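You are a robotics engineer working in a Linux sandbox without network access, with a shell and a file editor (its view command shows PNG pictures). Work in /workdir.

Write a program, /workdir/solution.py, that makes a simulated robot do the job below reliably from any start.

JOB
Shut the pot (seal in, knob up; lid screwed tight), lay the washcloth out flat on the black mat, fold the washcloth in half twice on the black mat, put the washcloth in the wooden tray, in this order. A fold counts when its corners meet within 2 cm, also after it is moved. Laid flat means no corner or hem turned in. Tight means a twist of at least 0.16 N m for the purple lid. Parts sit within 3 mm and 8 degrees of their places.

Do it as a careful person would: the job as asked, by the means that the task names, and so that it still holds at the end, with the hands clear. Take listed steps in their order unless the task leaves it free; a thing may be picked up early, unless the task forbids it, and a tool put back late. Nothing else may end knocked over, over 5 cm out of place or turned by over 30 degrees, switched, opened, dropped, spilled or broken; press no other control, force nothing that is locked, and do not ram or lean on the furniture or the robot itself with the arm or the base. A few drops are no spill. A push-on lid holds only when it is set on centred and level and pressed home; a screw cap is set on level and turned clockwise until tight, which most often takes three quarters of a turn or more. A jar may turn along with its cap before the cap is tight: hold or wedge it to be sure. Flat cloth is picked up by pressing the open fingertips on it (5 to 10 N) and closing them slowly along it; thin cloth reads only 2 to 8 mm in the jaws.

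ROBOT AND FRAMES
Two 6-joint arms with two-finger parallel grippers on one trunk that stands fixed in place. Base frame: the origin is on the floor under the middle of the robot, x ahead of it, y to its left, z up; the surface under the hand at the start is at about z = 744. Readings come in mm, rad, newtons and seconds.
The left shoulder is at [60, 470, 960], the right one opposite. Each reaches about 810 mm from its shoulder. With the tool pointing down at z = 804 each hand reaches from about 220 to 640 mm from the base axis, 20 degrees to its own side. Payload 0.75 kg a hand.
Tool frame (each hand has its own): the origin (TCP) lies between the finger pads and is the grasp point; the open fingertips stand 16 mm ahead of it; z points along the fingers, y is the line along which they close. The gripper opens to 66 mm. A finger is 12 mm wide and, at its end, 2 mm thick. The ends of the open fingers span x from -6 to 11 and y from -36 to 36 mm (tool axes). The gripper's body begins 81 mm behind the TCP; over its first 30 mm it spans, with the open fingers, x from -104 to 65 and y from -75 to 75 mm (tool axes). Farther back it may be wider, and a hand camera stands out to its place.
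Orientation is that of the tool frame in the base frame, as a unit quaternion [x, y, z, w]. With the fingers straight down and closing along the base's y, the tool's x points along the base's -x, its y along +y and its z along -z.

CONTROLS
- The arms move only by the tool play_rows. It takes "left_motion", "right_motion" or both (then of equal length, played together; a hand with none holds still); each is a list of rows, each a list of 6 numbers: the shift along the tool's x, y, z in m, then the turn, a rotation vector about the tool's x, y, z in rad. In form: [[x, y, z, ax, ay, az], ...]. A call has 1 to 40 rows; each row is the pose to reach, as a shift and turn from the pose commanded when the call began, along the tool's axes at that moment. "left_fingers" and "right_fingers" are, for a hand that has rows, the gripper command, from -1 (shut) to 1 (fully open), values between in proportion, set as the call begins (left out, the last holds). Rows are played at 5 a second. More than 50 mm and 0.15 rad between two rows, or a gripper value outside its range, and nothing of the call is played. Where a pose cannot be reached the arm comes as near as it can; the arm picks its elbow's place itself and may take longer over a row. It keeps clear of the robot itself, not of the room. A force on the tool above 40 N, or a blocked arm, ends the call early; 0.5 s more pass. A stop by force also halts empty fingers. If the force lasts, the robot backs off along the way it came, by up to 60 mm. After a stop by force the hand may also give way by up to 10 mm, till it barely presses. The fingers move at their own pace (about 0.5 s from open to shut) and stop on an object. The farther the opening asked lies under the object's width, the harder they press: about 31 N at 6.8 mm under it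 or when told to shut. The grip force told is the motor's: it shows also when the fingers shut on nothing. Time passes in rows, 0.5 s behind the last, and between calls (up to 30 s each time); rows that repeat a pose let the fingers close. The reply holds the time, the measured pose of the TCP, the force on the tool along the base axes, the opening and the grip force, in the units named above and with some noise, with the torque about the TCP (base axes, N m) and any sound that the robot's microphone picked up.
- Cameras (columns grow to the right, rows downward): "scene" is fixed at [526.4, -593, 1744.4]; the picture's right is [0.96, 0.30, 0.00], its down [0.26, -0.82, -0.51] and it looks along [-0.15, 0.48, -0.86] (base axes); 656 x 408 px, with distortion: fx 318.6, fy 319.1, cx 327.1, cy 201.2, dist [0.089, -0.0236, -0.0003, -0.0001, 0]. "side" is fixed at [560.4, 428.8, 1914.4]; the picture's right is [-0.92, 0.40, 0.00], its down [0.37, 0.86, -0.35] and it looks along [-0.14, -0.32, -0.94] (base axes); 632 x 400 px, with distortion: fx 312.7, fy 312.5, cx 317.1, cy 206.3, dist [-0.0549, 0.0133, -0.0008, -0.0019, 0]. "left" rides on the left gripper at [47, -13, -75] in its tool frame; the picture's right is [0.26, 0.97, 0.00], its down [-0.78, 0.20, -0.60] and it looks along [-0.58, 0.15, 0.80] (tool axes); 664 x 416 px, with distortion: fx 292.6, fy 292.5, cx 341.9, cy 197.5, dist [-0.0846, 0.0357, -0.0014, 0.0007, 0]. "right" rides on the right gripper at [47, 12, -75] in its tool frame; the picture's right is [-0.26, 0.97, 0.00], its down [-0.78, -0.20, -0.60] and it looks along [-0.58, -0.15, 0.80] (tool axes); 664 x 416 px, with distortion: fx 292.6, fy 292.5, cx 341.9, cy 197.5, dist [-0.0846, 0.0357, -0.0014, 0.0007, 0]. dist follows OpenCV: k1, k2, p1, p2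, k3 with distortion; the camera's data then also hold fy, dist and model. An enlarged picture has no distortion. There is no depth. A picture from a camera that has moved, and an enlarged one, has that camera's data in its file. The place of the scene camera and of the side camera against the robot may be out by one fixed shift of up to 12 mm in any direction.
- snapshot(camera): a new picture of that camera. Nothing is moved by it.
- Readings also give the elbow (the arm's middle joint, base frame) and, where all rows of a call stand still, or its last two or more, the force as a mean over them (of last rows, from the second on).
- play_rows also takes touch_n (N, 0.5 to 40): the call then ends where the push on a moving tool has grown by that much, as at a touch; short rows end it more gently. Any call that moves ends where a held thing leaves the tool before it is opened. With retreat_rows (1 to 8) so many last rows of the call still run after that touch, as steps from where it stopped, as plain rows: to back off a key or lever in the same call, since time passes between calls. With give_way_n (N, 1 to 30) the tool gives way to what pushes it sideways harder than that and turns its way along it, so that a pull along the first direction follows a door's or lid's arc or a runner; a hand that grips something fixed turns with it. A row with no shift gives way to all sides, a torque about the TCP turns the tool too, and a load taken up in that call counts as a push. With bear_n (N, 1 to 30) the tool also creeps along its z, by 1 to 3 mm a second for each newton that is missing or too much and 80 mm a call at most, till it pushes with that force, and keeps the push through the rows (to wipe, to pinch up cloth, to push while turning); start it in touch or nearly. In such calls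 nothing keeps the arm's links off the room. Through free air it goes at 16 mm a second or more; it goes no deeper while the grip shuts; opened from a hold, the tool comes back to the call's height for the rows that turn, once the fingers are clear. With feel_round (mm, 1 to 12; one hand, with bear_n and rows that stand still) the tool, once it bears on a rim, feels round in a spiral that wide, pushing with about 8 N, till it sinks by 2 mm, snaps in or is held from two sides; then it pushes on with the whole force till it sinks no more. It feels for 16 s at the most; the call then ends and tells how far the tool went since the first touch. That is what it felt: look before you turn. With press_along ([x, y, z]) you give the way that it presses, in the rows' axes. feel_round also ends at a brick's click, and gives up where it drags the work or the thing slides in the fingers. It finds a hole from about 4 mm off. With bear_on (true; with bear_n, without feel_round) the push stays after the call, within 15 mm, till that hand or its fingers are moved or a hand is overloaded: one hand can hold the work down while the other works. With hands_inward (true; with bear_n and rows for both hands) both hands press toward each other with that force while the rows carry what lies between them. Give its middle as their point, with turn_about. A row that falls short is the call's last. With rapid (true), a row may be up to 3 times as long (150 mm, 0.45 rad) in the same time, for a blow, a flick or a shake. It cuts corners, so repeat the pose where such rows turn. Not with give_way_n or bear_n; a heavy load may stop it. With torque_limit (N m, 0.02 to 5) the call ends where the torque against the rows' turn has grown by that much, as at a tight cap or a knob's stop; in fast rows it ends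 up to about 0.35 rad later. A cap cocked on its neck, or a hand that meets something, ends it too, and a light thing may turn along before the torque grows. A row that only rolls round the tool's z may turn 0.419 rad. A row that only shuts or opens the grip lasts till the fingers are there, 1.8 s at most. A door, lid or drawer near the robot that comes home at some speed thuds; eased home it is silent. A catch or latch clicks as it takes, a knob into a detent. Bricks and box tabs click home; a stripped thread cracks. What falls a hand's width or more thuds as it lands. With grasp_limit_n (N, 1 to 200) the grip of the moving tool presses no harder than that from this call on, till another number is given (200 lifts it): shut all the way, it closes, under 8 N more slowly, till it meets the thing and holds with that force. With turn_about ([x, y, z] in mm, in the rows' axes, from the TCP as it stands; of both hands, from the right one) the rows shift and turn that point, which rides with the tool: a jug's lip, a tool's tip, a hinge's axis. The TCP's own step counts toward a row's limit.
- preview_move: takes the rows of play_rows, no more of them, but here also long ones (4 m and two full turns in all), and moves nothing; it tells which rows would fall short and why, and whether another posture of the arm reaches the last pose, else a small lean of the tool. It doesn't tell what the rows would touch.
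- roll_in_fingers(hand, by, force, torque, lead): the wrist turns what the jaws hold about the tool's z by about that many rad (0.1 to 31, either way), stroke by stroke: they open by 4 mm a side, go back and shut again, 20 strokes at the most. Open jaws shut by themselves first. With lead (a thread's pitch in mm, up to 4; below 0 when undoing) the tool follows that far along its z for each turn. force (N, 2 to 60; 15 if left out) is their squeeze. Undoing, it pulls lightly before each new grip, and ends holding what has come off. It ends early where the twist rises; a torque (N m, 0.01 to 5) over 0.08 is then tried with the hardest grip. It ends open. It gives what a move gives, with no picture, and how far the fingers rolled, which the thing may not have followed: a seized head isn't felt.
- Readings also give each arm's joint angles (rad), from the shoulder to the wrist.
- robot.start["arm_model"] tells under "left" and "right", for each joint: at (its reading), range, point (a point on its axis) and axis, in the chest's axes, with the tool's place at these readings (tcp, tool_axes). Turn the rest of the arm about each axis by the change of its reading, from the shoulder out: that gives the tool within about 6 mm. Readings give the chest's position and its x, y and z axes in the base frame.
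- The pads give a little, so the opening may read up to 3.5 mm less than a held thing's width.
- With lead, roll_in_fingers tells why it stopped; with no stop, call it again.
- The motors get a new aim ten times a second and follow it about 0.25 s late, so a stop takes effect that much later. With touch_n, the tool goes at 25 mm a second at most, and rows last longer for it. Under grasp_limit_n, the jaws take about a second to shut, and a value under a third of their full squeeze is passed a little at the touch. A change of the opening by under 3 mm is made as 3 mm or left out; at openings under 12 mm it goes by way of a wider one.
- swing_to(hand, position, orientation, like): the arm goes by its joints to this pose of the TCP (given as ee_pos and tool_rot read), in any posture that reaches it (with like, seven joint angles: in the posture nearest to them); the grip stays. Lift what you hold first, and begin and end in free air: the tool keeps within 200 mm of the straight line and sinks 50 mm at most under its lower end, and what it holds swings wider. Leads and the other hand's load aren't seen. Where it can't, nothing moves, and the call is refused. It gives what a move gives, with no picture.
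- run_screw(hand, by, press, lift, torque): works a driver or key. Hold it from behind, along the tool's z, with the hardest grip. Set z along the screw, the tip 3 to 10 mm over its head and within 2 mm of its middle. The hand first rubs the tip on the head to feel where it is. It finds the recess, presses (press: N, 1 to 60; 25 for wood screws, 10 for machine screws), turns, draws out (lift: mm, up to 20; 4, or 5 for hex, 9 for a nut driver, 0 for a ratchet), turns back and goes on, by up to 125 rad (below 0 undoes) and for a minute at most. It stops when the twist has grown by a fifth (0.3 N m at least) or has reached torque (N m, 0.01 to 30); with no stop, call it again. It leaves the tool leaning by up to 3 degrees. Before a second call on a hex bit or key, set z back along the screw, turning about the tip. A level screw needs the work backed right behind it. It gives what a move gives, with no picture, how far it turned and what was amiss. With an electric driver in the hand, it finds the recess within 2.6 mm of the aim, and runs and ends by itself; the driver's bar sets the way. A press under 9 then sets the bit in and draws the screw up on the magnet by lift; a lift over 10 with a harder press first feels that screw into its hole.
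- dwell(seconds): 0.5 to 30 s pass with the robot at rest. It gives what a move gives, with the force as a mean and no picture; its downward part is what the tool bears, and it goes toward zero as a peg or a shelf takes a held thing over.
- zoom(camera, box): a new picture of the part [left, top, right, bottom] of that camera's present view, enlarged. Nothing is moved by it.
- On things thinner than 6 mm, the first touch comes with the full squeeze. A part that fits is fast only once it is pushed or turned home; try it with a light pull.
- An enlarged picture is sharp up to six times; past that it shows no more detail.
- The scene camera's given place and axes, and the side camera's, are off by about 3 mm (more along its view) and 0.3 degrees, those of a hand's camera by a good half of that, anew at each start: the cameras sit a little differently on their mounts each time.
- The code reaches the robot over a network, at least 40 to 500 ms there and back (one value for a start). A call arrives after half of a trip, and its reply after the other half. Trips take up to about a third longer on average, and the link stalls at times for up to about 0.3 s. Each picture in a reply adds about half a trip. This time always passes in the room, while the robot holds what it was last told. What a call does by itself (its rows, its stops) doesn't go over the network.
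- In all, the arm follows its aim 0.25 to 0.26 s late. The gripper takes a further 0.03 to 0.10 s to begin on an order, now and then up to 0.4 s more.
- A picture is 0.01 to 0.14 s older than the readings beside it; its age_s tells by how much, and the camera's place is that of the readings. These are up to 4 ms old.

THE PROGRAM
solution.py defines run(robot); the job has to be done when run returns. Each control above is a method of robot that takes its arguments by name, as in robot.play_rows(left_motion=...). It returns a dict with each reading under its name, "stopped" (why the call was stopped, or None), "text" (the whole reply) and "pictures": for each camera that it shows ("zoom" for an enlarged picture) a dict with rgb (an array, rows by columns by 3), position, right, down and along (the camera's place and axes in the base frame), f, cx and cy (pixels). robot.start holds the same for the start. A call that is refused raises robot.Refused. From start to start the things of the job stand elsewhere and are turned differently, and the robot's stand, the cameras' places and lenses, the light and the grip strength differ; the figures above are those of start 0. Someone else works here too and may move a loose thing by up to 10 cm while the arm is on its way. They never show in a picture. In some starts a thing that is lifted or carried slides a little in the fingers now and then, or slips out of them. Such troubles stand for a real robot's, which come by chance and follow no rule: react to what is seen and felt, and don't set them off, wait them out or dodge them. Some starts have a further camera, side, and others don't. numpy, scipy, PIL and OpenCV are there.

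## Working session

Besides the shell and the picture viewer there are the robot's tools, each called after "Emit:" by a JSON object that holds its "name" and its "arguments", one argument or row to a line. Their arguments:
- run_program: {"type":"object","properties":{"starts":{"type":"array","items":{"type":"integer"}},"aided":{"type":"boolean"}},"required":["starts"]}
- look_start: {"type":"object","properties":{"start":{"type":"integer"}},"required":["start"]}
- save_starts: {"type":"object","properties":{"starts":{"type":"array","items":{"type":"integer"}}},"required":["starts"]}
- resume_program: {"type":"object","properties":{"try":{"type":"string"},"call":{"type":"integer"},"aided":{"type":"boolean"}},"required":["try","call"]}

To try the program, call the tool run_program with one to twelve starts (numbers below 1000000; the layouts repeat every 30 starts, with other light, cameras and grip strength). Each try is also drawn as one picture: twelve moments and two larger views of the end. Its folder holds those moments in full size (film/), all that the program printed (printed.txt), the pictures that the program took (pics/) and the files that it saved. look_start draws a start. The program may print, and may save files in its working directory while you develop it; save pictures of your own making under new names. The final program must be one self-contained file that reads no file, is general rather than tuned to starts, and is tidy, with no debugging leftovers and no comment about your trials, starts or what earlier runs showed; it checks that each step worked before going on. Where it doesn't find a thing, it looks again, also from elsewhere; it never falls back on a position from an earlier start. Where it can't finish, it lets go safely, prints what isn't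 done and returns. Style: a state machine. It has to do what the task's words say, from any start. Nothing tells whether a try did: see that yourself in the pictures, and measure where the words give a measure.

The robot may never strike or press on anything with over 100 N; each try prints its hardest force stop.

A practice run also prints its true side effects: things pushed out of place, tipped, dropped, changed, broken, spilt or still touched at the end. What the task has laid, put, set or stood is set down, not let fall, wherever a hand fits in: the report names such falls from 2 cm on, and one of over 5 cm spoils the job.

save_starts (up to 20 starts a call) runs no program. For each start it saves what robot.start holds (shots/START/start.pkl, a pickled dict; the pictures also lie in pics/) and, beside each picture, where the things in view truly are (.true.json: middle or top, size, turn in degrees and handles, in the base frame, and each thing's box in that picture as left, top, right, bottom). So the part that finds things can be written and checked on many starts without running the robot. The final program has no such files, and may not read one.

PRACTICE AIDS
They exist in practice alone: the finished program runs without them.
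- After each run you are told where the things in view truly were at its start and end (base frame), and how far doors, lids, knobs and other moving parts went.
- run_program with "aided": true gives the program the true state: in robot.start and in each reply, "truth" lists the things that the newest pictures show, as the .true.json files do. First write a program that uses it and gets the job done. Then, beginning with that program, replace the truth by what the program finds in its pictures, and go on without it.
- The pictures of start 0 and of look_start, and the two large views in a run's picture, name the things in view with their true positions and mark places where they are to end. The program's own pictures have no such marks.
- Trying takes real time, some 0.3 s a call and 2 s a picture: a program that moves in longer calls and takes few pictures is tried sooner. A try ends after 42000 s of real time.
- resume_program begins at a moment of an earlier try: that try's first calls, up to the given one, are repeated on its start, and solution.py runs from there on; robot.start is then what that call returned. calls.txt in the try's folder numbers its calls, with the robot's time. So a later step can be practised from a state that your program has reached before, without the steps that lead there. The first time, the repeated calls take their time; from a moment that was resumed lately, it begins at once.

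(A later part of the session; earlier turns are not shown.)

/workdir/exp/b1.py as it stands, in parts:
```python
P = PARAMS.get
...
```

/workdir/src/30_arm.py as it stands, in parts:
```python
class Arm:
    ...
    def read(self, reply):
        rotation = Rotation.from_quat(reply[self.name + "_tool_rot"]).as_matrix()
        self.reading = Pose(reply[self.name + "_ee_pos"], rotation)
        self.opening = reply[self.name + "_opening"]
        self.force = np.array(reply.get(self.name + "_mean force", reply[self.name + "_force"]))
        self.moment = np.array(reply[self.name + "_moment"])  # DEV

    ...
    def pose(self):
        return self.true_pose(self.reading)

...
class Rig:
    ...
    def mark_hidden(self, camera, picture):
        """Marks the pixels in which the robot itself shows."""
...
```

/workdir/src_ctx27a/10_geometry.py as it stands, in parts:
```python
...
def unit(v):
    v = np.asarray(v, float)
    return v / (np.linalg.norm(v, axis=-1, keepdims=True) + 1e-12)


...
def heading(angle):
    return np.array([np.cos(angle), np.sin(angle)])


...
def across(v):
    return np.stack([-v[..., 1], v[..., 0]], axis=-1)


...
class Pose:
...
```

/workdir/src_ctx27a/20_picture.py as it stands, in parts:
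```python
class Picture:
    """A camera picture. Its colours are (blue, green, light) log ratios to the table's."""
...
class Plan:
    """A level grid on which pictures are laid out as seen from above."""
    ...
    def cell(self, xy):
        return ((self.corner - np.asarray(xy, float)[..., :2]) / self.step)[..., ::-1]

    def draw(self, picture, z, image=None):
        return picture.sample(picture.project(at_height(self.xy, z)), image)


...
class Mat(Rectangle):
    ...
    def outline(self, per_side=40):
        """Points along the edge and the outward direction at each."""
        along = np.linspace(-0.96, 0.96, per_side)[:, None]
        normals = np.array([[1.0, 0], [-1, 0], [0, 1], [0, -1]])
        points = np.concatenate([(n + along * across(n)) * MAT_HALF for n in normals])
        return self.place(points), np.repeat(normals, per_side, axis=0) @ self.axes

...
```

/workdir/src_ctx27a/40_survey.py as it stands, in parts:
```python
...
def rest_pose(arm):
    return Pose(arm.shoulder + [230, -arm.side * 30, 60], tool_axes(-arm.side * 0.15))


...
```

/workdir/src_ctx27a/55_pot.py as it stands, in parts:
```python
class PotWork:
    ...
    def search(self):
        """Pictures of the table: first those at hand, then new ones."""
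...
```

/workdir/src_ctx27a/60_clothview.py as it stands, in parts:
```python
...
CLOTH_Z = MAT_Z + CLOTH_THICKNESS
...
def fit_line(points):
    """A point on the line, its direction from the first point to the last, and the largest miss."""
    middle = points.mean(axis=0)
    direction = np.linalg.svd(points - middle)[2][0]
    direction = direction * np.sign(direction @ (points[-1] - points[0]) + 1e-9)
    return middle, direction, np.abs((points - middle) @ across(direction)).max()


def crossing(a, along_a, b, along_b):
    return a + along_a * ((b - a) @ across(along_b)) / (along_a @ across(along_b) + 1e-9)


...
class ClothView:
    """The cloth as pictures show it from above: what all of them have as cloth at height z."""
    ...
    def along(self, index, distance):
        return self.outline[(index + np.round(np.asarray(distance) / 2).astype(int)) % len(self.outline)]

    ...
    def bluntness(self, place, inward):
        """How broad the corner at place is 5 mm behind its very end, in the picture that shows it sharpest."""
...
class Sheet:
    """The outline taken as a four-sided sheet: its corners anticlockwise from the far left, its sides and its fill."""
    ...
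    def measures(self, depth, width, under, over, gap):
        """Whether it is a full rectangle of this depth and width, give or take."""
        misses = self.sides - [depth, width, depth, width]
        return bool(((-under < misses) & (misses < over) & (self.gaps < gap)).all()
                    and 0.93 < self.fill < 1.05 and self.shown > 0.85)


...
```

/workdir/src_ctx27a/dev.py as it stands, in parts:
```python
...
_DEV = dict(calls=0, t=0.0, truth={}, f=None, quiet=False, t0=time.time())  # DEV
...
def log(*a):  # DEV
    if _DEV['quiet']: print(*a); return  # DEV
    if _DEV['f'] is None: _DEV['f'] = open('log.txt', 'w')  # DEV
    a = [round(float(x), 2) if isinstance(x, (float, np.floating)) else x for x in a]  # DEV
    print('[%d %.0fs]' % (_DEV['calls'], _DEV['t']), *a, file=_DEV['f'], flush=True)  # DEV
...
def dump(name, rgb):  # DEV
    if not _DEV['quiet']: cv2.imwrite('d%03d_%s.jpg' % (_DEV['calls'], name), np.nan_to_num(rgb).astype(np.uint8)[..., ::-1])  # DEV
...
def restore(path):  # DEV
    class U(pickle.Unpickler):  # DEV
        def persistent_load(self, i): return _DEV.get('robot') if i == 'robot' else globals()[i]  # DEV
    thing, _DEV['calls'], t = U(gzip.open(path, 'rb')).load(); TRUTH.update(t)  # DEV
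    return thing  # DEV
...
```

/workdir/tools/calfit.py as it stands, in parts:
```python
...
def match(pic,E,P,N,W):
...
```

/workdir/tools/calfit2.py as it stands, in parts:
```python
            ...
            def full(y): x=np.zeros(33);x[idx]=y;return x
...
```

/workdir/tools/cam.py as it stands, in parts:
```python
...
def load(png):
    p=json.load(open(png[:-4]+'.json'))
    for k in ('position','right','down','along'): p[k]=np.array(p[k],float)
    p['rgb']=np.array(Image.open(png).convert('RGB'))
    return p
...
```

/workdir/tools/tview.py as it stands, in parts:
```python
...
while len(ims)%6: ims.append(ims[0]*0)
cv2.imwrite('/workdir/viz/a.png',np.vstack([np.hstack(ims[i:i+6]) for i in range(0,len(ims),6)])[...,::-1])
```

```bash
cd /workdir && cat tools/flatset.py; echo ------; cat tools/off.py; echo -----; cat tools/qdata.py; echo ----; cat tools/qlib.py; ls runs | awk -F_ '{print $1}' | uniq -c | awk '$1>5{printf "%s(%s) ",$2,$1}'
```

```text
# builds /tmp/flat.pkl: for each look after a lay: plan, per-picture masks/seen/rgb, truth
import sys,re,os
exec(open("/workdir/tools/off.py").read())
out=[]
for d in sorted(sum((glob.glob('/workdir/runs/%s*'%a) for a in sys.argv[1:]),[])):
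    if not os.path.exists(d+'/pics.pkl') or not os.path.exists(d+'/log.txt'): continue
    state='';looks=[]
    for l in open(d+'/log.txt'):
        m=re.match(r'\[(\d+) (\d+)s\] (.*)',l)
        if not m: continue
        n,t,x=m.groups()
        if x.startswith('STATE'): state=x.split()[1]
        if (x.startswith('sheet') and state in('lay','groom')): looks.append((int(n),np.array(re.match(r'sheet \[(.*?)\]',x)[1].split(),float)))
        if x.startswith('sheet'): last=(int(n),np.array(re.match(r'sheet \[(.*?)\]',x)[1].split(),float))
        if x.startswith('SEEN'): looks.append(last)
    if not looks: continue
    P=runpics(d)
    for n,mid in looks:
        if any(j not in P for j in (n-2,n-1,n)) or 'washcloth' not in P[n].truth: continue
        t=P[n].truth['washcloth']
        if t['lies_open']<.85: continue
        plan=Plan(mid,200,1.0); ps=[P[j] for j in (n-2,n-1,n)]
        out.append(dict(name=os.path.basename(d).replace('start','')+'@%d'%n,mid=mid,truth=t,seen=np.array([plan.draw(p,CLOTH_Z,p.hidden)<.5 for p in ps]),
          masks=np.array([cloth_masks(plan.draw(p,CLOTH_Z),1.0)[0] for p in ps]),rgb=[np.nan_to_num(plan.draw(p,CLOTH_Z,p.rgb.astype(np.float32))).astype(np.uint8) for p in ps],eyes=[p.pose.p for p in ps]))
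pickle.dump(out,open('/tmp/flat.pkl','wb')); print(len(out))
------
# offline access to the solution's code
import glob, pickle, numpy as np
src=''.join(open(f).read() for f in ['/workdir/src/10_geometry.py','/workdir/src/dev.py']+sorted(glob.glob('/workdir/src/[2-9]*.py')))
exec(compile(src,'sol','exec'))
_DEV['quiet']=True
def start(s): return pickle.load(open(f'/workdir/shots/{s}/start.pkl','rb'))
def runpics(d):
    out={}
    for n,r in pickle.load(open(d+'/pics.pkl','rb')).items():
        if r['rgb'] is None: continue
        p=Picture(dict(rgb=cv2.imdecode(r['rgb'],1),position=r['pose'][0],right=r['pose'][1][:,0],down=r['pose'][1][:,1],along=r['pose'][1][:,2],f=r['focal'][0],fy=r['focal'][1],cx=r['centre'][0],cy=r['centre'][1],dist=r['distortion']),r['table_colour'])
        p.camera=r['camera']; p.truth=r['truth']; p.number=n
        if r.get('tool'): p.tool=Pose(*r['tool'])
        if r.get('hidden') is not None: p.hidden=cv2.imdecode(r['hidden'],0).astype(np.float32)
        out[n]=p
    return out
-----
# collects the views of quartered cloths -> viz/q.pkl
exec(open("/workdir/tools/off.py").read())
import re,sys,os
out=pickle.load(open('/tmp/q.pkl','rb')) if os.path.exists('/tmp/q.pkl') else {}
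for d in sorted(sum((glob.glob('/workdir/runs/%s*'%a) for a in sys.argv[1:]),[])):
    L=[l for l in open(d+'/log.txt') if 'CORNER' in l]
    if not L or not os.path.exists(d+'/pics.pkl'): continue
    P=pickle.load(open(d+'/pics.pkl','rb'))
    for l in L:
        ns=eval(re.search(r'CORNER (\[.*?\])',l)[1]); z=float(l.split()[-1]); k=len(ns)
        first=ns[0]-1-(k+1)
        views=[P[n] for n in range(first,first+k+1)]
        m=[x for x in open(d+'/log.txt') if x.startswith('[%d '%(ns[0]-1)) and 'REL' in x][0]
        g=lambda p:np.array(eval(re.search(' '+p+r' (\S+)',m)[1]),float)
        BR,BL=g('BR'),g('BL')
        out[d.split('/')[-1].replace('start','')+'@%d'%ns[0]]=dict(views=views,close=[P[n] for n in ns],tray=k==1,c=np.array([BR,BR+g('TR-BR'),BL+g('TL-BL'),BL]))
pickle.dump(out,open('/tmp/q.pkl','wb')); print(len(out),sum(o['tray'] for o in out.values()))
----
exec(open("/workdir/tools/off.py").read())
log=lambda *a:None
def pic(r):
    p=Picture(dict(rgb=cv2.imdecode(r['rgb'],1),position=r['pose'][0],right=r['pose'][1][:,0],down=r['pose'][1][:,1],along=r['pose'][1][:,2],f=r['focal'][0],fy=r['focal'][1],cx=r['centre'][0],cy=r['centre'][1],dist=r['distortion']),r['table_colour'])
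    p.camera=r['camera']; p.hidden=np.zeros(p.rgb.shape[:2],np.float32) if r['hidden'] is None else cv2.imdecode(r['hidden'],0).astype(np.float32); return p
Q=pickle.load(open('/workdir/viz/t.pkl','rb'))
_DEV['nodump']=True
def sheet_of(q):
    c=q['c'][:,:2].mean(0); z=TRAY_FLOOR_Z+4 if q['tray'] else CLOTH_Z
    v=ClothView(Plan(c-70,150,1.0),[pic(r) for r in q['views']],z); return v,Sheet(v)
def spread(c): return np.linalg.norm(c[:,None]-c,axis=2).max()
008(8) 009(8) 010(6) 049(6) 050(10) 099(12) 117(12) 162(12) 168(12) 174(12) 179(10) 180(6) 182(12) 183(12) 191(8) 192(12) 220(12) 221(12) 224(12) 234(12) 243(12) 
```

```bash
cd /workdir && cat > tools/looks.py <<'EOF'
# index of all 'sheet' looks: pictures (file + meta) and truth -> viz/looks.pkl
import glob,pickle,re,os,sys,numpy as np
out=[]
for d in sorted(sum((glob.glob('/workdir/runs/%s_*'%a) for a in sys.argv[1:]),[])):
    if not os.path.exists(d+'/pics.pkl'): continue
    try: P=pickle.load(open(d+'/pics.pkl','rb'))
    except Exception as e: print(d,e); continue
    fs=sorted((f for f in glob.glob(d+'/pics/*.png') if '/000_' not in f),key=lambda f:int(os.path.basename(f).split('_')[0]))
    if len(fs)!=len(P): print(d,len(fs),len(P))
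    for f,n in zip(fs,sorted(P)): P[n]['file']=f; P[n]['rgb']=None
    state=''; L=open(d+'/log.txt').read().split('\n'); off=np.zeros(3)
    for i,l in enumerate(L):
        m=re.match(r'\[(\d+) (\d+)s\] (.*)',l)
        if not m: continue
        n,x=int(m[1]),m[3]
        if x.startswith('mat ['): off=np.array(re.search(r'off \[(.*?)\]',x)[1].split(),float)
        if x.startswith('STATE'): state=x.split()[1]
        if x.startswith('sheet') and n in P and 'washcloth' in P[n]['truth']:
            ps=[P[n]]
            while n-len(ps) in P and len(ps)<3 and P[n-len(ps)]['camera']!='scene': ps.insert(0,P[n-len(ps)])
            if any('file' not in p for p in ps): continue
            t=P[n]['truth']['washcloth']
            nxt=[y.split()[3] for y in L[i+1:i+40] if 'STATE' in y and 'judge' not in y][:1]
            out.append(dict(name=os.path.basename(d).replace('start','')+'@%d'%n,state=state,next=(nxt or [''])[0],mid=np.array(re.match(r'sheet \[(.*?)\]',x)[1].split(),float),
               ps=[{k:v for k,v in p.items() if k!='truth'} for p in ps],c=np.array(t['own_corners'])+off-[0,0,744],open=t['lies_open'],top=t['top_z']-744))
pickle.dump(out,open('/workdir/viz/looks.pkl','wb'))
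from collections import Counter
print(len(out),Counter(o['state'] for o in out))
EOF
python3 tools/looks.py 182 183 191 192 220 221 224 234 243; ls -la viz/looks.pkl; cat src/40_survey.py | sed -n 1,45p
```

```text
/workdir/runs/182_start68 0 78
/workdir/runs/182_start70 0 81
866 Counter({'find_cloth': 264, 'lay': 200, 'fold_once': 117, 'groom': 104, 'fold_twice': 87, 'look_into_tray': 72, 'stow': 12, 'pat': 10})
-rw-r--r-- 1 agent agent 2758716 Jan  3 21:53 viz/looks.pkl
def within_reach(arm, pose):
    """The pose, drawn in towards the shoulder as far as it needs to be."""
    for _ in range(40):
        if length(arm.wrist(arm.reading_for(pose, 1)) - arm.shoulder) < arm.STRETCH - 5:
            break
        pose = pose.shifted(-10 * at_height(heading(arm.azimuth(pose.p)), 0.0))
    return pose


def lifted(arm, z):
    """The hand's pose, raised to z if it is lower."""
    here = arm.pose
    return within_reach(arm, Pose(at_height(here.p, max(here.p[2], z)), here.R))


def halfway(arm, first, second):
    """Halfway from one pose to the other, turning the way that the wrist can."""
    middle = (first.p + second.p) / 2
    yaw = arm.azimuth(middle) + (arm.roll(first) + arm.roll(second)) / 2
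    lean = unit(first.R[:, 2] + second.R[:, 2])
    return Pose(middle, tool_axes(yaw, np.arccos(-lean[2]), bearing(lean)))


def aim_pose(arm, eye, target):
    """The camera stands at eye and sees target between the open fingers."""
    sight = unit([0, 0, FINGER_TIP] - arm.mount.p)
    side = unit(np.cross(sight, np.cross([0, 1, 0], sight)))
    line = unit(target - eye)
    axes = tool_axes(bearing(line), np.arccos(-line[2])) @ np.array([np.cross(side, sight), side, sight])
    return Pose(eye - axes @ arm.mount.p, axes)


def watch_pose(arm, target, farthest=610.0):
    """The camera sees target from as far off and as steeply above as it can, just short of the fingertips."""
    target, azimuth = at_height(target, MAT_Z), arm.azimuth(target)
    for distance in np.arange(farthest, 250, -40):
        beyond = target + at_height(0.105 * distance * heading(azimuth), 0.0)
        for slant in np.r_[0.2:1.3:0.04, 0.16:-0.1:-0.04]:
            pose = aim_pose(arm, target - distance * tool_axes(azimuth, slant)[:, 2], beyond)
            if arm.reaches(pose, arm.STRETCH - 15):
                return pose
    return rest_pose(arm)


def rest_pose(arm):
```

```bash
cd /workdir && cat > tools/llib.py <<'EOF'
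exec(open("/workdir/tools/off.py").read())
log=lambda *a:None
_DEV['nodump']=True
def pic(r):
    p=Picture(dict(rgb=cv2.imread(r['file'])[...,::-1],position=r['pose'][0],right=r['pose'][1][:,0],down=r['pose'][1][:,1],along=r['pose'][1][:,2],f=r['focal'][0],fy=r['focal'][1],cx=r['centre'][0],cy=r['centre'][1],dist=r['distortion']),r['table_colour'])
    p.camera=r['camera']; return p
LK=pickle.load(open('/workdir/viz/looks.pkl','rb'))
def spread(c): return np.linalg.norm(c[:,None]-c,axis=2).max()
def patch(p,centre,half,step,z=CLOTH_Z): return np.ascontiguousarray(np.nan_to_num(Plan(centre,half,step).draw(p,z,p.rgb.astype(np.float32))).astype(np.uint8)[...,::-1])
EOF
cat > tools/ft1.py <<'EOF'
exec(open("/workdir/tools/llib.py").read())
rows=[]
for o in LK:
    if o['state'] not in('lay','groom') or o['open']<.88 or len(o['ps'])<3: continue
    ps=[pic(r) for r in o['ps']]; v=ClothView(Plan(o['mid'],210,1.5),ps); s=Sheet(v)
    if not (s.measures(296,296,36,15,20) and s.share>.9 and abs(s.turn)<.3): continue
    for k,c in enumerate(s.corners):
        i=int(np.argmax(v.outline@heading(s.turn+(2*k+1)*np.pi/4)))
        lines=[fit_line(v.along(i,w*np.arange(44,131,2))) for w in (1,-1)]
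        ideal=crossing(*lines[0][:2],*lines[1][:2]); inw=unit(lines[0][1]+lines[1][1])
        t=o['c'][np.argmin(np.linalg.norm(o['c'][:,:2]-ideal,axis=1))]
        tips=[]
        for part in v.parts:
            near=part.outline[np.linalg.norm(part.outline-ideal,axis=1)<55] if part.found else []
            tips.append(near[np.argmin(near@inw)] if len(near) else np.full(2,np.nan))
        rows.append(dict(name=o['name'],next=o['next'],k=k,ideal=ideal,inw=inw,t=t,tips=np.array(tips),eyes=np.array([p.pose.p for p in ps]),gap=c.gap,blunt=s.bluntness[c],gap2=((v.outline-ideal)@inw).min(),near=np.linalg.norm(v.outline-ideal,axis=1).min(),outline=v.along(i,np.arange(-60,61,2)),score=c.score,
          parts=[part.outline[np.linalg.norm(part.outline-ideal,axis=1)<70] for part in v.parts]))
pickle.dump(rows,open('/workdir/viz/ft.pkl','wb')); print(len(rows)//4)
EOF
time python3 tools/ft1.py; python3 - <<'EOF'
import pickle,numpy as np
np.set_printoptions(precision=0,suppress=True,linewidth=200)
R=pickle.load(open('/workdir/viz/ft.pkl','rb'))
print(R[0]['eyes'],R[0]['ideal'],R[-1]['eyes'],R[-1]['ideal'])
for r in R: r['in']=(r['t'][:2]-r['ideal'])@r['inw']; r['d']=np.linalg.norm(r['t']-np.r_[r['ideal'],1])
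for r in sorted(R,key=lambda r:-r['d']):
    if r['next']=='fold_once' and r['d']>13: print(r['name'].ljust(12),r['k'],'in %3.0f z %3.0f d %3.0f'%(r['in'],r['t'][2],r['d']),'| gap %4.1f blunt %2.0f gap2 %4.1f near %4.1f'%(r['gap'],r['blunt'],r['gap2'],r['near']),(r['tips']-r['ideal'])@r['inw'])
print(sum(r['next']=='fold_once' for r in R)//4)
EOF
```

```text
214
[[ 253.  247. 1260.]
 [ 255. -249. 1260.]
 [ 159. -929. 1930.]] [641. 118.] [[ 256.  268. 1274.]
 [ 250. -227. 1249.]
 [ 440. -732. 2056.]] [633. -72.]
221_143@207  1 in -2070 z   1 d 2071 | gap  0.7 blunt 11 gap2 -2363.7 near 2066.0 [nan nan nan]
221_143@965  1 in -124 z  10 d 125 | gap  1.5 blunt 13 gap2 -437.4 near 120.5 [nan nan nan]
221_143@1166 1 in -110 z   8 d 111 | gap  1.1 blunt 13 gap2 -415.4 near 109.7 [nan nan nan]
221_143@652  1 in  58 z   6 d  61 | gap  0.7 blunt 12 gap2 65.0 near 65.9 [nan nan nan]
221_143@471  1 in  38 z   7 d  42 | gap  1.6 blunt 12 gap2 45.3 near 46.1 [37. 41. 45.]
243_231@206  2 in  32 z   1 d  33 | gap  9.4 blunt 16 gap2 18.2 near 19.5 [18. 17. 16.]
234_172@350  2 in  24 z  20 d  31 | gap  6.2 blunt 14 gap2 23.4 near 26.9 [15. 20. 23.]
234_172@662  2 in  29 z   1 d  30 | gap  2.3 blunt 17 gap2 14.2 near 14.9 [13. 13. 14.]
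221_147@485  3 in  22 z  18 d  28 | gap  1.9 blunt 16 gap2 15.1 near 16.8 [ 1. 10. 15.]
234_168@337  1 in  25 z   1 d  27 | gap  0.6 blunt 18 gap2 18.6 near 21.3 [18. 12. 12.]
243_226@217  1 in  26 z   1 d  26 | gap 19.9 blunt 13 gap2 16.9 near 17.1 [13. 14. 14.]
221_148@636  3 in -15 z   2 d  26 | gap  1.2 blunt 13 gap2 -12.9 near  1.3 [-20. -13. -16.]
192_96@514   0 in  16 z  21 d  26 | gap  2.2 blunt 12 gap2 11.7 near 13.7 [11. -5. -1.]
192_98@401   2 in   1 z  11 d  25 | gap  8.9 blunt 25 gap2 -1.1 near  3.4 [-2. -2. -2.]
243_232@243  0 in  16 z  18 d  24 | gap 10.2 blunt 19 gap2  9.1 near  9.2 [9. 1. 4.]
221_141@427  1 in  17 z  14 d  24 | gap  4.2 blunt 17 gap2  5.0 near  9.4 [4. 1. 4.]
234_172@572  3 in  13 z  19 d  23 | gap  8.7 blunt  5 gap2 21.5 near 23.3 [-9. 22. -4.]
224_159@213  0 in -13 z   7 d  23 | gap  1.7 blunt 13 gap2 -13.8 near  1.9 [-15. -22. -21.]
234_175@619  3 in   9 z  20 d  21 | gap 10.4 blunt 14 gap2  8.8 near  9.4 [-8.  2.  9.]
243_226@344  0 in  20 z   1 d  21 | gap 10.5 blunt 17 gap2  9.5 near 11.6 [6. 2. 8.]
221_141@196  1 in  18 z   1 d  21 | gap  7.8 blunt 15 gap2  8.6 near  9.5 [3. 3. 9.]
221_143@471  0 in   7 z  17 d  19 | gap  0.9 blunt 11 gap2  1.9 near  2.0 [  2. -11.  -1.]
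234_175@619  0 in  10 z  15 d  18 | gap  7.2 blunt 18 gap2  7.0 near  7.3 [  4. -11.   7.]
221_152@539  1 in   9 z  17 d  18 | gap  7.6 blunt 13 gap2  8.4 near  8.4 [8. 1. 1.]
234_191@396  0 in  11 z  14 d  17 | gap  4.5 blunt 18 gap2  3.1 near  3.4 [ 2. -3.  3.]
243_222@547  3 in  13 z  11 d  16 | gap  8.7 blunt 19 gap2 11.0 near 11.2 [ 3. 11. 10.]
243_228@211  0 in  11 z  13 d  16 | gap  5.5 blunt 17 gap2  7.1 near  7.1 [ 4. -1.  7.]
192_98@401   0 in  12 z  11 d  16 | gap  7.9 blunt 13 gap2  9.5 near  9.7 [7. 3. 9.]
234_171@84   3 in   6 z  14 d  14 | gap  7.5 blunt 12 gap2  6.2 near  6.5 [-10.   2.   6.]
221_143@652  0 in  -5 z   1 d  14 | gap  3.5 blunt 15 gap2 -1.9 near  1.3 [-5. -6. -2.]
234_170@84   3 in   9 z  12 d  14 | gap  5.9 blunt 11 gap2  6.5 near  6.6 [-4.  2.  7.]
220_126@102  2 in  13 z   1 d  14 | gap  7.7 blunt 19 gap2 13.8 near 14.1 [11. 14. 12.]
192_94@84    3 in   7 z  13 d  14 | gap  2.2 blunt  8 gap2  5.8 near  6.8 [-4.  6. -4.]
220_134@167  1 in   5 z  14 d  14 | gap  2.3 blunt 10 gap2  7.5 near  7.5 [7. 4. 5.]
224_157@718  3 in   3 z  14 d  14 | gap  4.3 blunt  9 gap2  7.8 near  8.3 [-13.  -2.   8.]
234_172@572  1 in   7 z  13 d  14 | gap 10.8 blunt 18 gap2  9.4 near 11.6 [6. 1. 9.]
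234_168@542  0 in  10 z  10 d  14 | gap  5.1 blunt 13 gap2  5.5 near  5.6 [5. 2. 2.]
224_157@718  1 in   4 z  13 d  14 | gap  6.7 blunt 13 gap2  6.2 near  6.8 [ 6. -1. -1.]
220_128@157  2 in   6 z  12 d  13 | gap 13.3 blunt 10 gap2 15.3 near 15.3 [-7.  6. 13.]
220_128@157  1 in  -8 z  12 d  13 | gap  0.5 blunt  6 gap2 -2.1 near  0.3 [ -4. -28. -10.]
192_103@84   2 in   4 z  10 d  13 | gap  5.0 blunt 12 gap2  6.1 near  6.9 [0. 4. 6.]
192_99@573   3 in   1 z  12 d  13 | gap 10.4 blunt 15 gap2  8.8 near  9.6 [-12.  -1.   9.]
192_99@573   2 in  -9 z   8 d  13 | gap  4.0 blunt  5 gap2  3.2 near  3.4 [-15.  -8.   3.]
243_230@176  1 in   3 z  11 d  13 | gap  6.6 blunt 11 gap2  4.0 near  5.0 [ 4.  1. -0.]
221_151@926  1 in -12 z   1 d  13 | gap  4.8 blunt 12 gap2  0.7 near  0.7 [-13. -13.   1.]
102
real	0m42.303s
user	0m41.739s
sys	0m0.421s
```

```bash
cd /workdir && cat > tools/ft2.py <<'EOF'
exec(open("/workdir/tools/llib.py").read())
import sys
R=pickle.load(open('/workdir/viz/ft.pkl','rb')); by={o['name']:o for o in LK}
tiles=[]
for a in sys.argv[1:]:
    n,k=a.split(':'); r=next(r for r in R if r['name']==n and r['k']==int(k)); c=r['ideal']+28*r['inw']; pl=Plan(c,50,.5); row=[]
    for m in by[n]['ps']:
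        p=pic(m); im=patch(p,c,50,.5); t=r['t']+[0,0,744]; e=p.pose.p; q=e+(t-e)*(e[2]-CLOTH_Z)/(e[2]-t[2])
        cv2.circle(im,pl.cell(q).round().astype(int).tolist(),2,(0,0,255),-1); cv2.circle(im,pl.cell(r['ideal']).round().astype(int).tolist(),2,(0,255,0),-1); row.append(im)
    im=np.hstack(row); cv2.putText(im,'%s z%d'%(a,r['t'][2]),(3,12),0,.45,(255,255,255)); tiles.append(np.pad(im,((0,4),(0,8),(0,0))))
tiles+=[tiles[0]*0]*(len(tiles)%2)
cv2.imwrite('/workdir/viz/a.png',np.vstack([np.hstack(tiles[i:i+2]) for i in range(0,len(tiles),2)]))
EOF
python3 tools/ft2.py 234_172@350:2 234_172@662:2 221_147@485:3 234_168@337:1 243_226@217:1 243_226@344:0 221_141@196:1 192_96@514:0 243_232@243:0 221_141@427:1 243_228@211:0 220_126@102:2
```

```text
(no output)
```

View /workdir/viz/a.png

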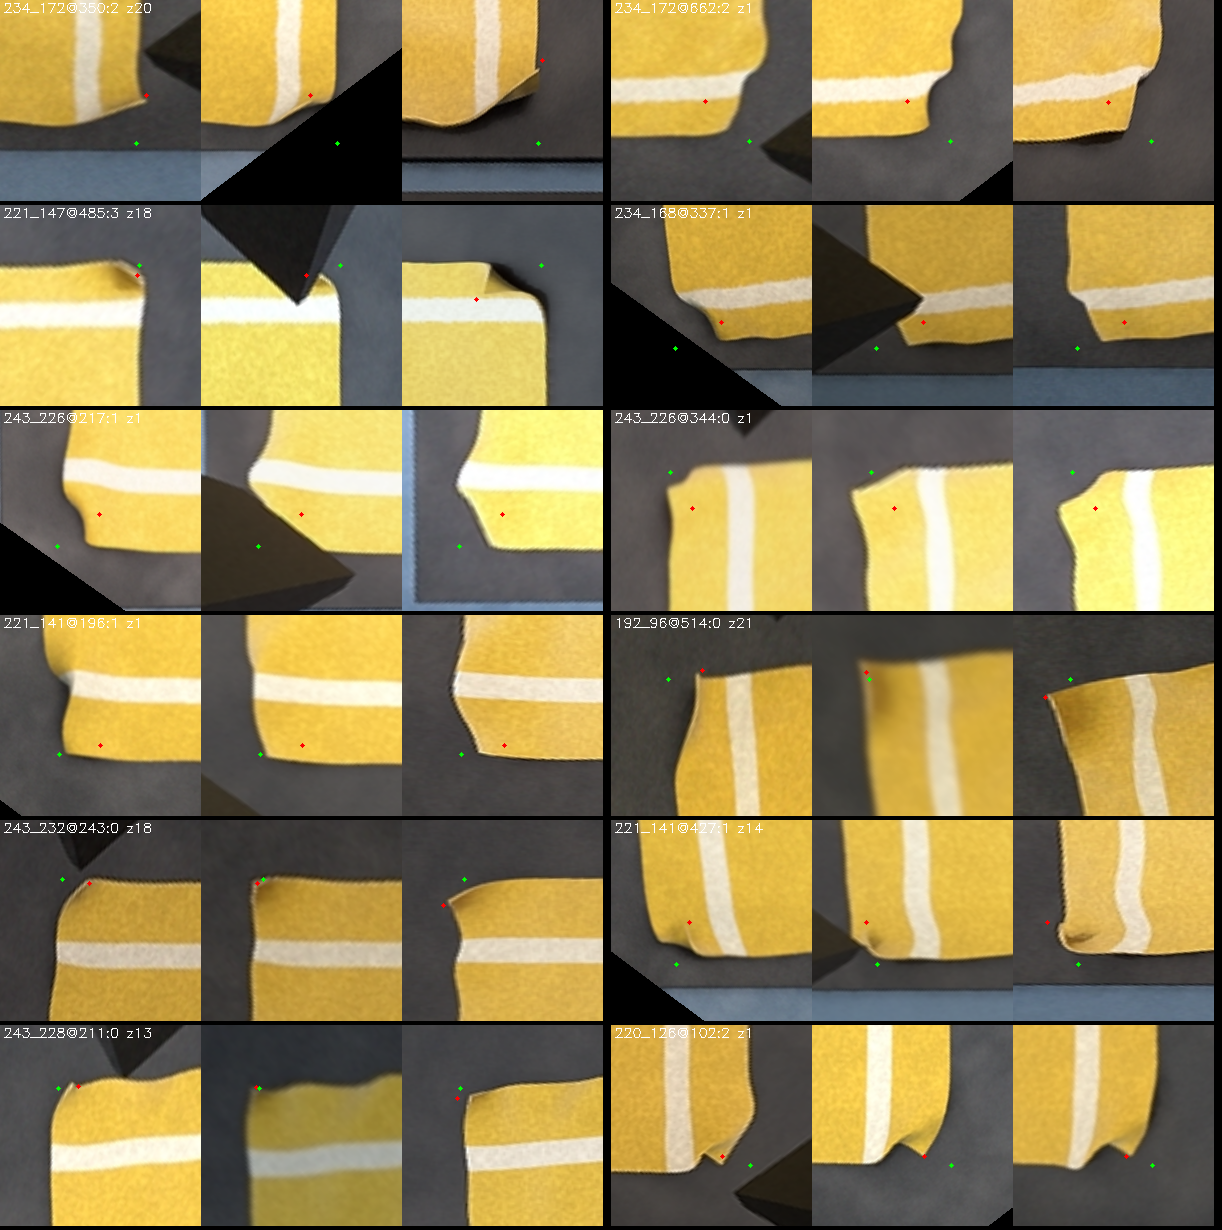

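```bash
cd /workdir && cat >> tools/llib.py <<'EOF'
import os,gzip
_rigs={}
def pics_of(o):
    d=os.path.dirname(os.path.dirname(o['ps'][0]['file']))
    if d not in _rigs:
        _rigs.clear(); f=sorted(glob.glob(d+'/ck_*.pkl'),key=os.path.getsize)
        try: _rigs[d]=restore(f[0])[0].rig
        except Exception as e: _rigs[d]=None
    rig=_rigs[d]; ps=[pic(r) for r in o['ps']]
    if rig is None: return None
    for a in rig.arms: a.reading=rest_pose(a); a.opening=66
    for r in o['ps']:
        if r['camera']!='scene': getattr(rig,r['camera']).reading=Pose(*r['reading'])
    for p in ps: rig.mark_hidden(p.camera,p)
    return ps
EOF
cat > tools/ft1.py <<'EOF'
exec(open("/workdir/tools/llib.py").read())
out=[]
for o in LK:
    if o['state'] not in('lay','groom') or o['open']<.88 or len(o['ps'])<3: continue
    ps=pics_of(o)
    if ps is None: continue
    v=ClothView(Plan(o['mid'],210,1.5),ps); s=Sheet(v)
    if not (s.measures(296,296,36,15,20) and s.share>.9 and abs(s.turn)<.3): continue
    out.append(dict(name=o['name'],next=o['next'],state=o['state'],c=o['c'],turn=s.turn,sides=s.sides,share=s.share,places=s.places,gaps=s.gaps,blunt=list(s.bluntness.values()),score=[c.score for c in s.corners],index=[c.index for c in s.corners],outline=v.outline,clear=v.clear,parts=[(p.outline,p.clear) for p in v.parts],eyes=np.array([p.pose.p for p in ps])))
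pickle.dump(out,open('/workdir/viz/fs.pkl','wb')); print(len(out))
EOF
time python3 tools/ft1.py
```

```text
244
real	1m12.365s
user	1m9.312s
sys	0m3.518s
```

```bash
cd /workdir && cat > tools/ft3.py <<'EOF'
exec(open("/workdir/tools/off.py").read())
S=pickle.load(open('/workdir/viz/fs.pkl','rb')); R=[]
for s in S:
    O=s['outline']; n=len(O)
    for k in range(4):
        i=s['index'][k]; al=lambda d:O[(i+np.round(np.asarray(d)/2).astype(int))%n]
        f={}
        for nm,(a,b) in dict(A=(44,131),B=(44,200),C=(36,100),D=(44,260)).items():
            lines=[fit_line(al(w*np.arange(a,b,2))) for w in (1,-1)]
            ideal=crossing(*lines[0][:2],*lines[1][:2]); inw=unit(lines[0][1]+lines[1][1])
            f['g'+nm]=((O-ideal)@inw).min()
            if nm=='B': I,W=ideal,inw
        t=s['c'][np.argmin(np.linalg.norm(s['c'][:,:2]-I,axis=1))]
        inside=cv2.pointPolygonTest(O.astype(np.float32),tuple(map(float,t[:2])),True)
        def prof(P):
            q=P[np.linalg.norm(P-I,axis=1)<60]-I
            return q@W,q@across(W)
        u,v=prof(O)
        for dd in (5,8,12): f['w%d'%dd]=np.ptp(v[u<u.min()+dd])-2*dd
        f['mid']=np.median(u[np.abs(v)<8])-4
        pw={5:[],8:[],12:[]}; ex=[]; tips=[]
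        for P,cl in s['parts']:
            d=np.linalg.norm(P-I,axis=1)
            if d.min()<30 and cl[d<max(20,d.min()+8)].all():
                u,v=prof(P); ex.append(u.min()); tips.append([u.min(),v[u<u.min()+2].mean()])
                for dd in pw: pw[dd].append(np.ptp(v[u<u.min()+dd])-2*dd)
        for dd in pw:
            f['pmin%d'%dd]=min(pw[dd],default=0); f['pmean%d'%dd]=np.mean(pw[dd] or [0]); f['pmax%d'%dd]=max(pw[dd],default=0)
        f['emin']=min(ex,default=0); f['emean']=np.mean(ex or [0]); f['eptp']=np.ptp(ex or [0]); f['gap']=s['gaps'][k]; f['blunt']=s['blunt'][k]
        f['vptp']=np.ptp(np.array(tips or [[0,0]])[:,1])
        R.append(dict(name=s['name'],k=k,next=s['next'],state=s['state'],f=f,t=t,ideal=I,inw=W,inside=inside,u=(t[:2]-I)@W,n=len(ex)))
pickle.dump(R,open('/workdir/viz/ft.pkl','wb'))
for r in R: r['cls']='tuck' if r['inside']>4.5 and r['t'][2]<=4 else 'over' if r['inside']>4.5 else 'high' if r['t'][2]>=15 else 'good' if r['t'][2]<=10 and r['inside']<3 else 'mid'
from collections import Counter; print(Counter(r['cls'] for r in R))
for r in R: f=r['f']; f['c1']=f['gB']+.5*f['pmin8']; f['c2']=f['mid']+.5*f['pmean8']; f['c3']=f['gA']+.5*f['pmean5']; f['c4']=f['emean']+.5*f['pmean8']; f['c5']=f['gB']+.5*f['w8']
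for nm in R[0]['f']:
    g=np.array([r['f'][nm] for r in R if r['cls']=='good']); line=nm.ljust(8)
    for pc in (97,99):
        th=np.percentile(g,pc); line+=' | th %5.1f '%th+' '.join('%s %3.0f%%'%(c,100*np.mean([r['f'][nm]>th for r in R if r['cls']==c])) for c in ('tuck','over','high','mid'))
    print(line)
EOF
python3 tools/ft3.py
```

```text
Counter({'good': 836, 'mid': 82, 'over': 24, 'high': 21, 'tuck': 13})
gA       | th   8.2 tuck  85% over  42% high  71% mid  21% | th  11.9 tuck  62% over  29% high  38% mid   6%
gB       | th   8.7 tuck  69% over  42% high  67% mid  20% | th  11.0 tuck  62% over  33% high  43% mid   4%
gC       | th   9.9 tuck  77% over  33% high  57% mid   9% | th  12.0 tuck  54% over  29% high  38% mid   4%
gD       | th   8.6 tuck  77% over  42% high  67% mid  22% | th  10.6 tuck  69% over  38% high  43% mid   6%
w5       | th  11.6 tuck  77% over  50% high  57% mid  32% | th  15.9 tuck  69% over  33% high  29% mid  12%
w8       | th  12.1 tuck  92% over  46% high  62% mid  32% | th  15.6 tuck  85% over  38% high  52% mid  13%
w12      | th  13.1 tuck  92% over  50% high  48% mid  22% | th  18.1 tuck  62% over  33% high  33% mid   7%
mid      | th   7.0 tuck  77% over  33% high  52% mid   7% | th   9.9 tuck  54% over  33% high  38% mid   4%
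pmin5    | th  10.7 tuck  54% over  38% high  24% mid  13% | th  15.7 tuck  46% over  17% high  14% mid   5%
pmean5   | th  12.2 tuck  69% over  46% high  43% mid  23% | th  18.7 tuck  54% over  29% high  19% mid   5%
pmax5    | th  16.6 tuck  77% over  33% high  52% mid  27% | th  21.5 tuck  54% over  29% high  19% mid  12%
pmin8    | th  11.2 tuck  77% over  33% high  24% mid  12% | th  15.7 tuck  77% over  17% high  19% mid   5%
pmean8   | th  13.5 tuck  92% over  46% high  38% mid  15% | th  17.9 tuck  77% over  29% high  29% mid   6%
pmax8    | th  17.8 tuck  92% over  33% high  52% mid  28% | th  21.8 tuck  77% over  29% high  33% mid  11%
pmin12   | th  12.2 tuck  77% over  33% high  19% mid  11% | th  15.6 tuck  77% over  17% high  19% mid   6%
pmean12  | th  13.9 tuck 100% over  46% high  33% mid  15% | th  18.5 tuck  85% over  33% high  24% mid   5%
pmax12   | th  18.4 tuck 100% over  38% high  52% mid  24% | th  22.9 tuck  85% over  33% high  43% mid   5%
emin     | th   4.9 tuck  77% over  25% high  24% mid  13% | th   6.9 tuck  77% over  21% high  19% mid   7%
emean    | th   5.9 tuck  92% over  42% high  38% mid  21% | th   8.5 tuck  62% over  33% high  19% mid   6%
eptp     | th  12.9 tuck   0% over  12% high  43% mid  18% | th  13.8 tuck   0% over  12% high  43% mid  11%
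gap      | th   8.1 tuck  85% over  33% high  33% mid  15% | th  10.4 tuck  54% over  25% high  24% mid   6%
blunt    | th  20.7 tuck  46% over  33% high  24% mid  16% | th  26.1 tuck  46% over  17% high  10% mid   4%
vptp     | th   9.5 tuck   8% over   0% high  24% mid  13% | th  12.1 tuck   0% over   0% high  14% mid  10%
c1       | th  12.7 tuck  92% over  46% high  52% mid  17% | th  18.2 tuck  69% over  38% high  29% mid   2%
c2       | th  12.0 tuck 100% over  46% high  67% mid  17% | th  16.5 tuck  69% over  38% high  43% mid   5%
c3       | th  13.3 tuck 100% over  42% high  71% mid  20% | th  19.1 tuck  62% over  38% high  29% mid   4%
c4       | th  10.9 tuck 100% over  46% high  38% mid  23% | th  16.8 tuck  77% over  38% high  33% mid   7%
c5       | th  13.2 tuck 100% over  46% high  76% mid  28% | th  18.2 tuck  85% over  42% high  52% mid  10%
```

```bash
cd /workdir && cat >> tools/ft3.py <<'EOF'
import sys
if len(sys.argv)>1:
  for r in sorted(R,key=lambda r:(r['cls'],-r['f']['c5'])):
    f=r['f']
    if (r['cls'] in('tuck','over','high') and f['c5']<24) or (r['cls']=='good' and f['c5']>14): print(r['cls'],(r['name']+':%d'%r['k']).ljust(15),r['next'][:5].ljust(5),'u %3.0f z %2.0f ins %3.0f |'%(r['u'],r['t'][2],r['inside']),' '.join('%s %2.0f'%(k,f[k]) for k in ('c5','gB','w8','pmean12','blunt','eptp')))
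EOF
python3 tools/ft3.py 1 | tail -n +31
```

```text
good 220_137@311:2   groom u  12 z  1 ins   3 | c5 20 gB  9 w8 22 pmean12 24 blunt 30 eptp  1
good 221_151@599:1   groom u   7 z  1 ins  -6 | c5 20 gB 12 w8 17 pmean12 17 blunt 23 eptp  6
good 221_151@612:1   trail u   7 z  1 ins  -7 | c5 20 gB 11 w8 18 pmean12 16 blunt 24 eptp 10
good 224_159@655:3   groom u  11 z  1 ins  -5 | c5 20 gB 13 w8 15 pmean12 16 blunt 26 eptp 17
good 234_173@586:1   groom u  13 z  9 ins   2 | c5 20 gB 10 w8 21 pmean12 17 blunt 30 eptp  6
good 220_126@102:2   fold_ u  12 z  1 ins  -2 | c5 19 gB 13 w8 12 pmean12 20 blunt 19 eptp  3
good 234_173@709:3   fold_ u  23 z  1 ins   3 | c5 19 gB 17 w8  4 pmean12 19 blunt  9 eptp  3
good 243_233@298:2   lay   u  11 z  1 ins   1 | c5 18 gB  9 w8 18 pmean12 23 blunt 30 eptp  0
good 243_233@285:2   groom u  10 z  1 ins   1 | c5 18 gB  9 w8 18 pmean12 24 blunt 30 eptp  0
good 243_233@241:2   groom u  10 z  1 ins   1 | c5 18 gB  8 w8 20 pmean12 22 blunt 28 eptp  0
good 224_157@457:1   fold_ u   8 z  1 ins  -4 | c5 18 gB 11 w8 14 pmean12 14 blunt 13 eptp  3
good 224_157@452:1   groom u   8 z  1 ins  -3 | c5 18 gB 11 w8 13 pmean12 15 blunt 13 eptp  3
good 224_159@701:3   lay   u   7 z  1 ins  -4 | c5 17 gB  9 w8 16 pmean12 17 blunt 28 eptp 18
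good 192_99@432:1    groom u  13 z  1 ins   2 | c5 17 gB  9 w8 16 pmean12 17 blunt 26 eptp  6
good 221_151@530:0   groom u   2 z  1 ins -11 | c5 17 gB 12 w8  9 pmean12  8 blunt 18 eptp 12
good 243_222@646:3   fold_ u  10 z 10 ins   2 | c5 16 gB  9 w8 15 pmean12 12 blunt 15 eptp  8
good 243_233@389:1   fold_ u  10 z  1 ins  -0 | c5 16 gB 10 w8 11 pmean12 19 blunt 16 eptp  2
good 221_151@578:0   groom u  -0 z  1 ins -10 | c5 15 gB  9 w8 14 pmean12 13 blunt 24 eptp 12
good 221_151@486:0   groom u   1 z  1 ins -11 | c5 15 gB 11 w8  9 pmean12  9 blunt 20 eptp 14
good 224_159@719:2   groom u   8 z  8 ins  -0 | c5 15 gB  7 w8 16 pmean12 15 blunt 29 eptp  6
good 221_143@965:3   fold_ u  10 z  1 ins   2 | c5 15 gB  8 w8 13 pmean12 13 blunt 21 eptp  5
good 221_148@186:0   fold_ u  11 z  1 ins   1 | c5 15 gB  9 w8 11 pmean12 13 blunt 15 eptp  4
good 221_151@547:0   groom u   0 z  1 ins -11 | c5 14 gB 10 w8  9 pmean12  8 blunt 17 eptp 12
high 192_99@496:2    groom u   5 z 19 ins  -8 | c5 23 gB 13 w8 20 pmean12 24 blunt 26 eptp  9
high 192_98@214:1    trail u  16 z 19 ins  -4 | c5 21 gB 17 w8  9 pmean12 11 blunt 17 eptp  1
high 192_98@388:2    groom u  12 z 15 ins   2 | c5 20 gB 10 w8 21 pmean12 23 blunt 26 eptp  4
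high 192_96@497:0    groom u  20 z 20 ins   1 | c5 19 gB 16 w8  6 pmean12  5 blunt 11 eptp 17
high 234_175@610:3   groom u  12 z 21 ins   1 | c5 19 gB 10 w8 18 pmean12 13 blunt 13 eptp 17
high 234_175@619:3   fold_ u  10 z 20 ins  -1 | c5 18 gB  9 w8 17 pmean12 12 blunt 13 eptp 16
high 221_146@225:2   groom u  10 z 15 ins  -1 | c5 17 gB  9 w8 16 pmean12 21 blunt 26 eptp  0
high 234_175@610:0   groom u  14 z 16 ins   4 | c5 17 gB  9 w8 15 pmean12 12 blunt 24 eptp 16
high 221_152@539:1   fold_ u   8 z 17 ins   0 | c5 16 gB  8 w8 17 pmean12 11 blunt 13 eptp  7
high 234_175@619:0   fold_ u  11 z 15 ins   2 | c5 16 gB  8 w8 15 pmean12 12 blunt 18 eptp 18
high 192_96@514:0    fold_ u  17 z 21 ins   1 | c5 15 gB 13 w8  5 pmean12  4 blunt 12 eptp 17
high 220_134@154:1   groom u   6 z 16 ins  -1 | c5 11 gB  7 w8  8 pmean12  9 blunt 11 eptp  3
high 220_134@110:1   groom u  13 z 17 ins  -1 | c5  8 gB  7 w8  1 pmean12 -1 blunt 10 eptp  4
high 243_222@196:1   groom u  -1 z 16 ins  -3 | c5  4 gB  1 w8  5 pmean12  2 blunt 13 eptp 10
high 221_143@471:0   fold_ u   5 z 17 ins   3 | c5  4 gB  0 w8  7 pmean12 -0 blunt 11 eptp 10
high 220_134@127:1   groom u  11 z 17 ins   4 | c5  1 gB  2 w8 -2 pmean12 -5 blunt 13 eptp  0
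over 234_172@328:2   groom u  28 z 13 ins  13 | c5 24 gB 15 w8 17 pmean12 29 blunt 19 eptp  4
over 234_172@337:2   groom u  30 z 14 ins  12 | c5 23 gB 17 w8 12 pmean12 16 blunt 23 eptp  1
over 192_93@524:3    lay   u  21 z 12 ins   6 | c5 22 gB 13 w8 18 pmean12 19 blunt 26 eptp  4
over 234_191@383:0   groom u  22 z 13 ins  12 | c5 20 gB  9 w8 22 pmean12 20 blunt 31 eptp  6
over 243_232@243:0   fold_ u  18 z 18 ins   7 | c5 20 gB 10 w8 20 pmean12 10 blunt 19 eptp  3
over 243_232@230:0   groom u  18 z 18 ins   7 | c5 15 gB  8 w8 14 pmean12 10 blunt 18 eptp  2
over 192_99@496:0    groom u  14 z 10 ins   7 | c5 12 gB  7 w8 12 pmean12 15 blunt 25 eptp  2
over 192_98@388:0    groom u  15 z 11 ins   7 | c5 11 gB  7 w8  9 pmean12  8 blunt 20 eptp  0
over 243_231@193:0   groom u  10 z 14 ins   5 | c5 10 gB  2 w8 15 pmean12 14 blunt 22 eptp  3
over 221_141@427:1   fold_ u  18 z 14 ins  10 | c5  9 gB  5 w8  9 pmean12 13 blunt 17 eptp  1
over 192_98@401:0    fold_ u  14 z 11 ins   8 | c5  9 gB  5 w8  9 pmean12  8 blunt 20 eptp  0
over 234_191@396:0   fold_ u  10 z 14 ins   8 | c5  8 gB  2 w8 10 pmean12  8 blunt 18 eptp  6
over 221_141@418:1   groom u  18 z 13 ins  10 | c5  7 gB  4 w8  6 pmean12 13 blunt 17 eptp  2
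over 220_134@136:1   lay   u  11 z 15 ins   6 | c5  4 gB  4 w8  0 pmean12 -2 blunt 14 eptp  5
over 192_99@542:0    lay   u   7 z 10 ins   5 | c5  3 gB  1 w8  3 pmean12  3 blunt 13 eptp  1
over 192_99@517:0    groom u   8 z 10 ins   5 | c5  3 gB  2 w8  2 pmean12  6 blunt 14 eptp  1
over 192_98@542:0    groom u  10 z  9 ins   5 | c5  2 gB  3 w8 -3 pmean12  1 blunt 13 eptp  0
over 221_142@363:0   fold_ u   6 z  9 ins   6 | c5 -1 gB -3 w8  4 pmean12  3 blunt 15 eptp  0
over 234_172@572:3   fold_ u  12 z 19 ins   7 | c5 -3 gB -2 w8 -2 pmean12 -9 blunt  4 eptp  6
tuck 243_226@331:0   groom u  23 z  1 ins   9 | c5 23 gB 12 w8 23 pmean12 24 blunt 32 eptp  4
tuck 243_226@217:1   fold_ u  21 z  1 ins   9 | c5 20 gB  9 w8 23 pmean12 23 blunt 13 eptp  1
tuck 243_226@344:0   fold_ u  21 z  1 ins   9 | c5 19 gB 10 w8 18 pmean12 15 blunt 15 eptp  6
tuck 243_233@376:1   groom u  13 z  1 ins   5 | c5 18 gB  8 w8 21 pmean12 24 blunt 34 eptp  0
tuck 234_172@662:2   fold_ u  30 z  1 ins  10 | c5 18 gB 15 w8  7 pmean12 21 blunt 17 eptp  1
tuck 192_99@453:1    groom u  16 z  1 ins   6 | c5 17 gB  9 w8 16 pmean12 20 blunt 29 eptp  5
tuck 221_141@196:1   fold_ u  17 z  1 ins   5 | c5 15 gB  8 w8 15 pmean12 16 blunt 15 eptp  6
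```

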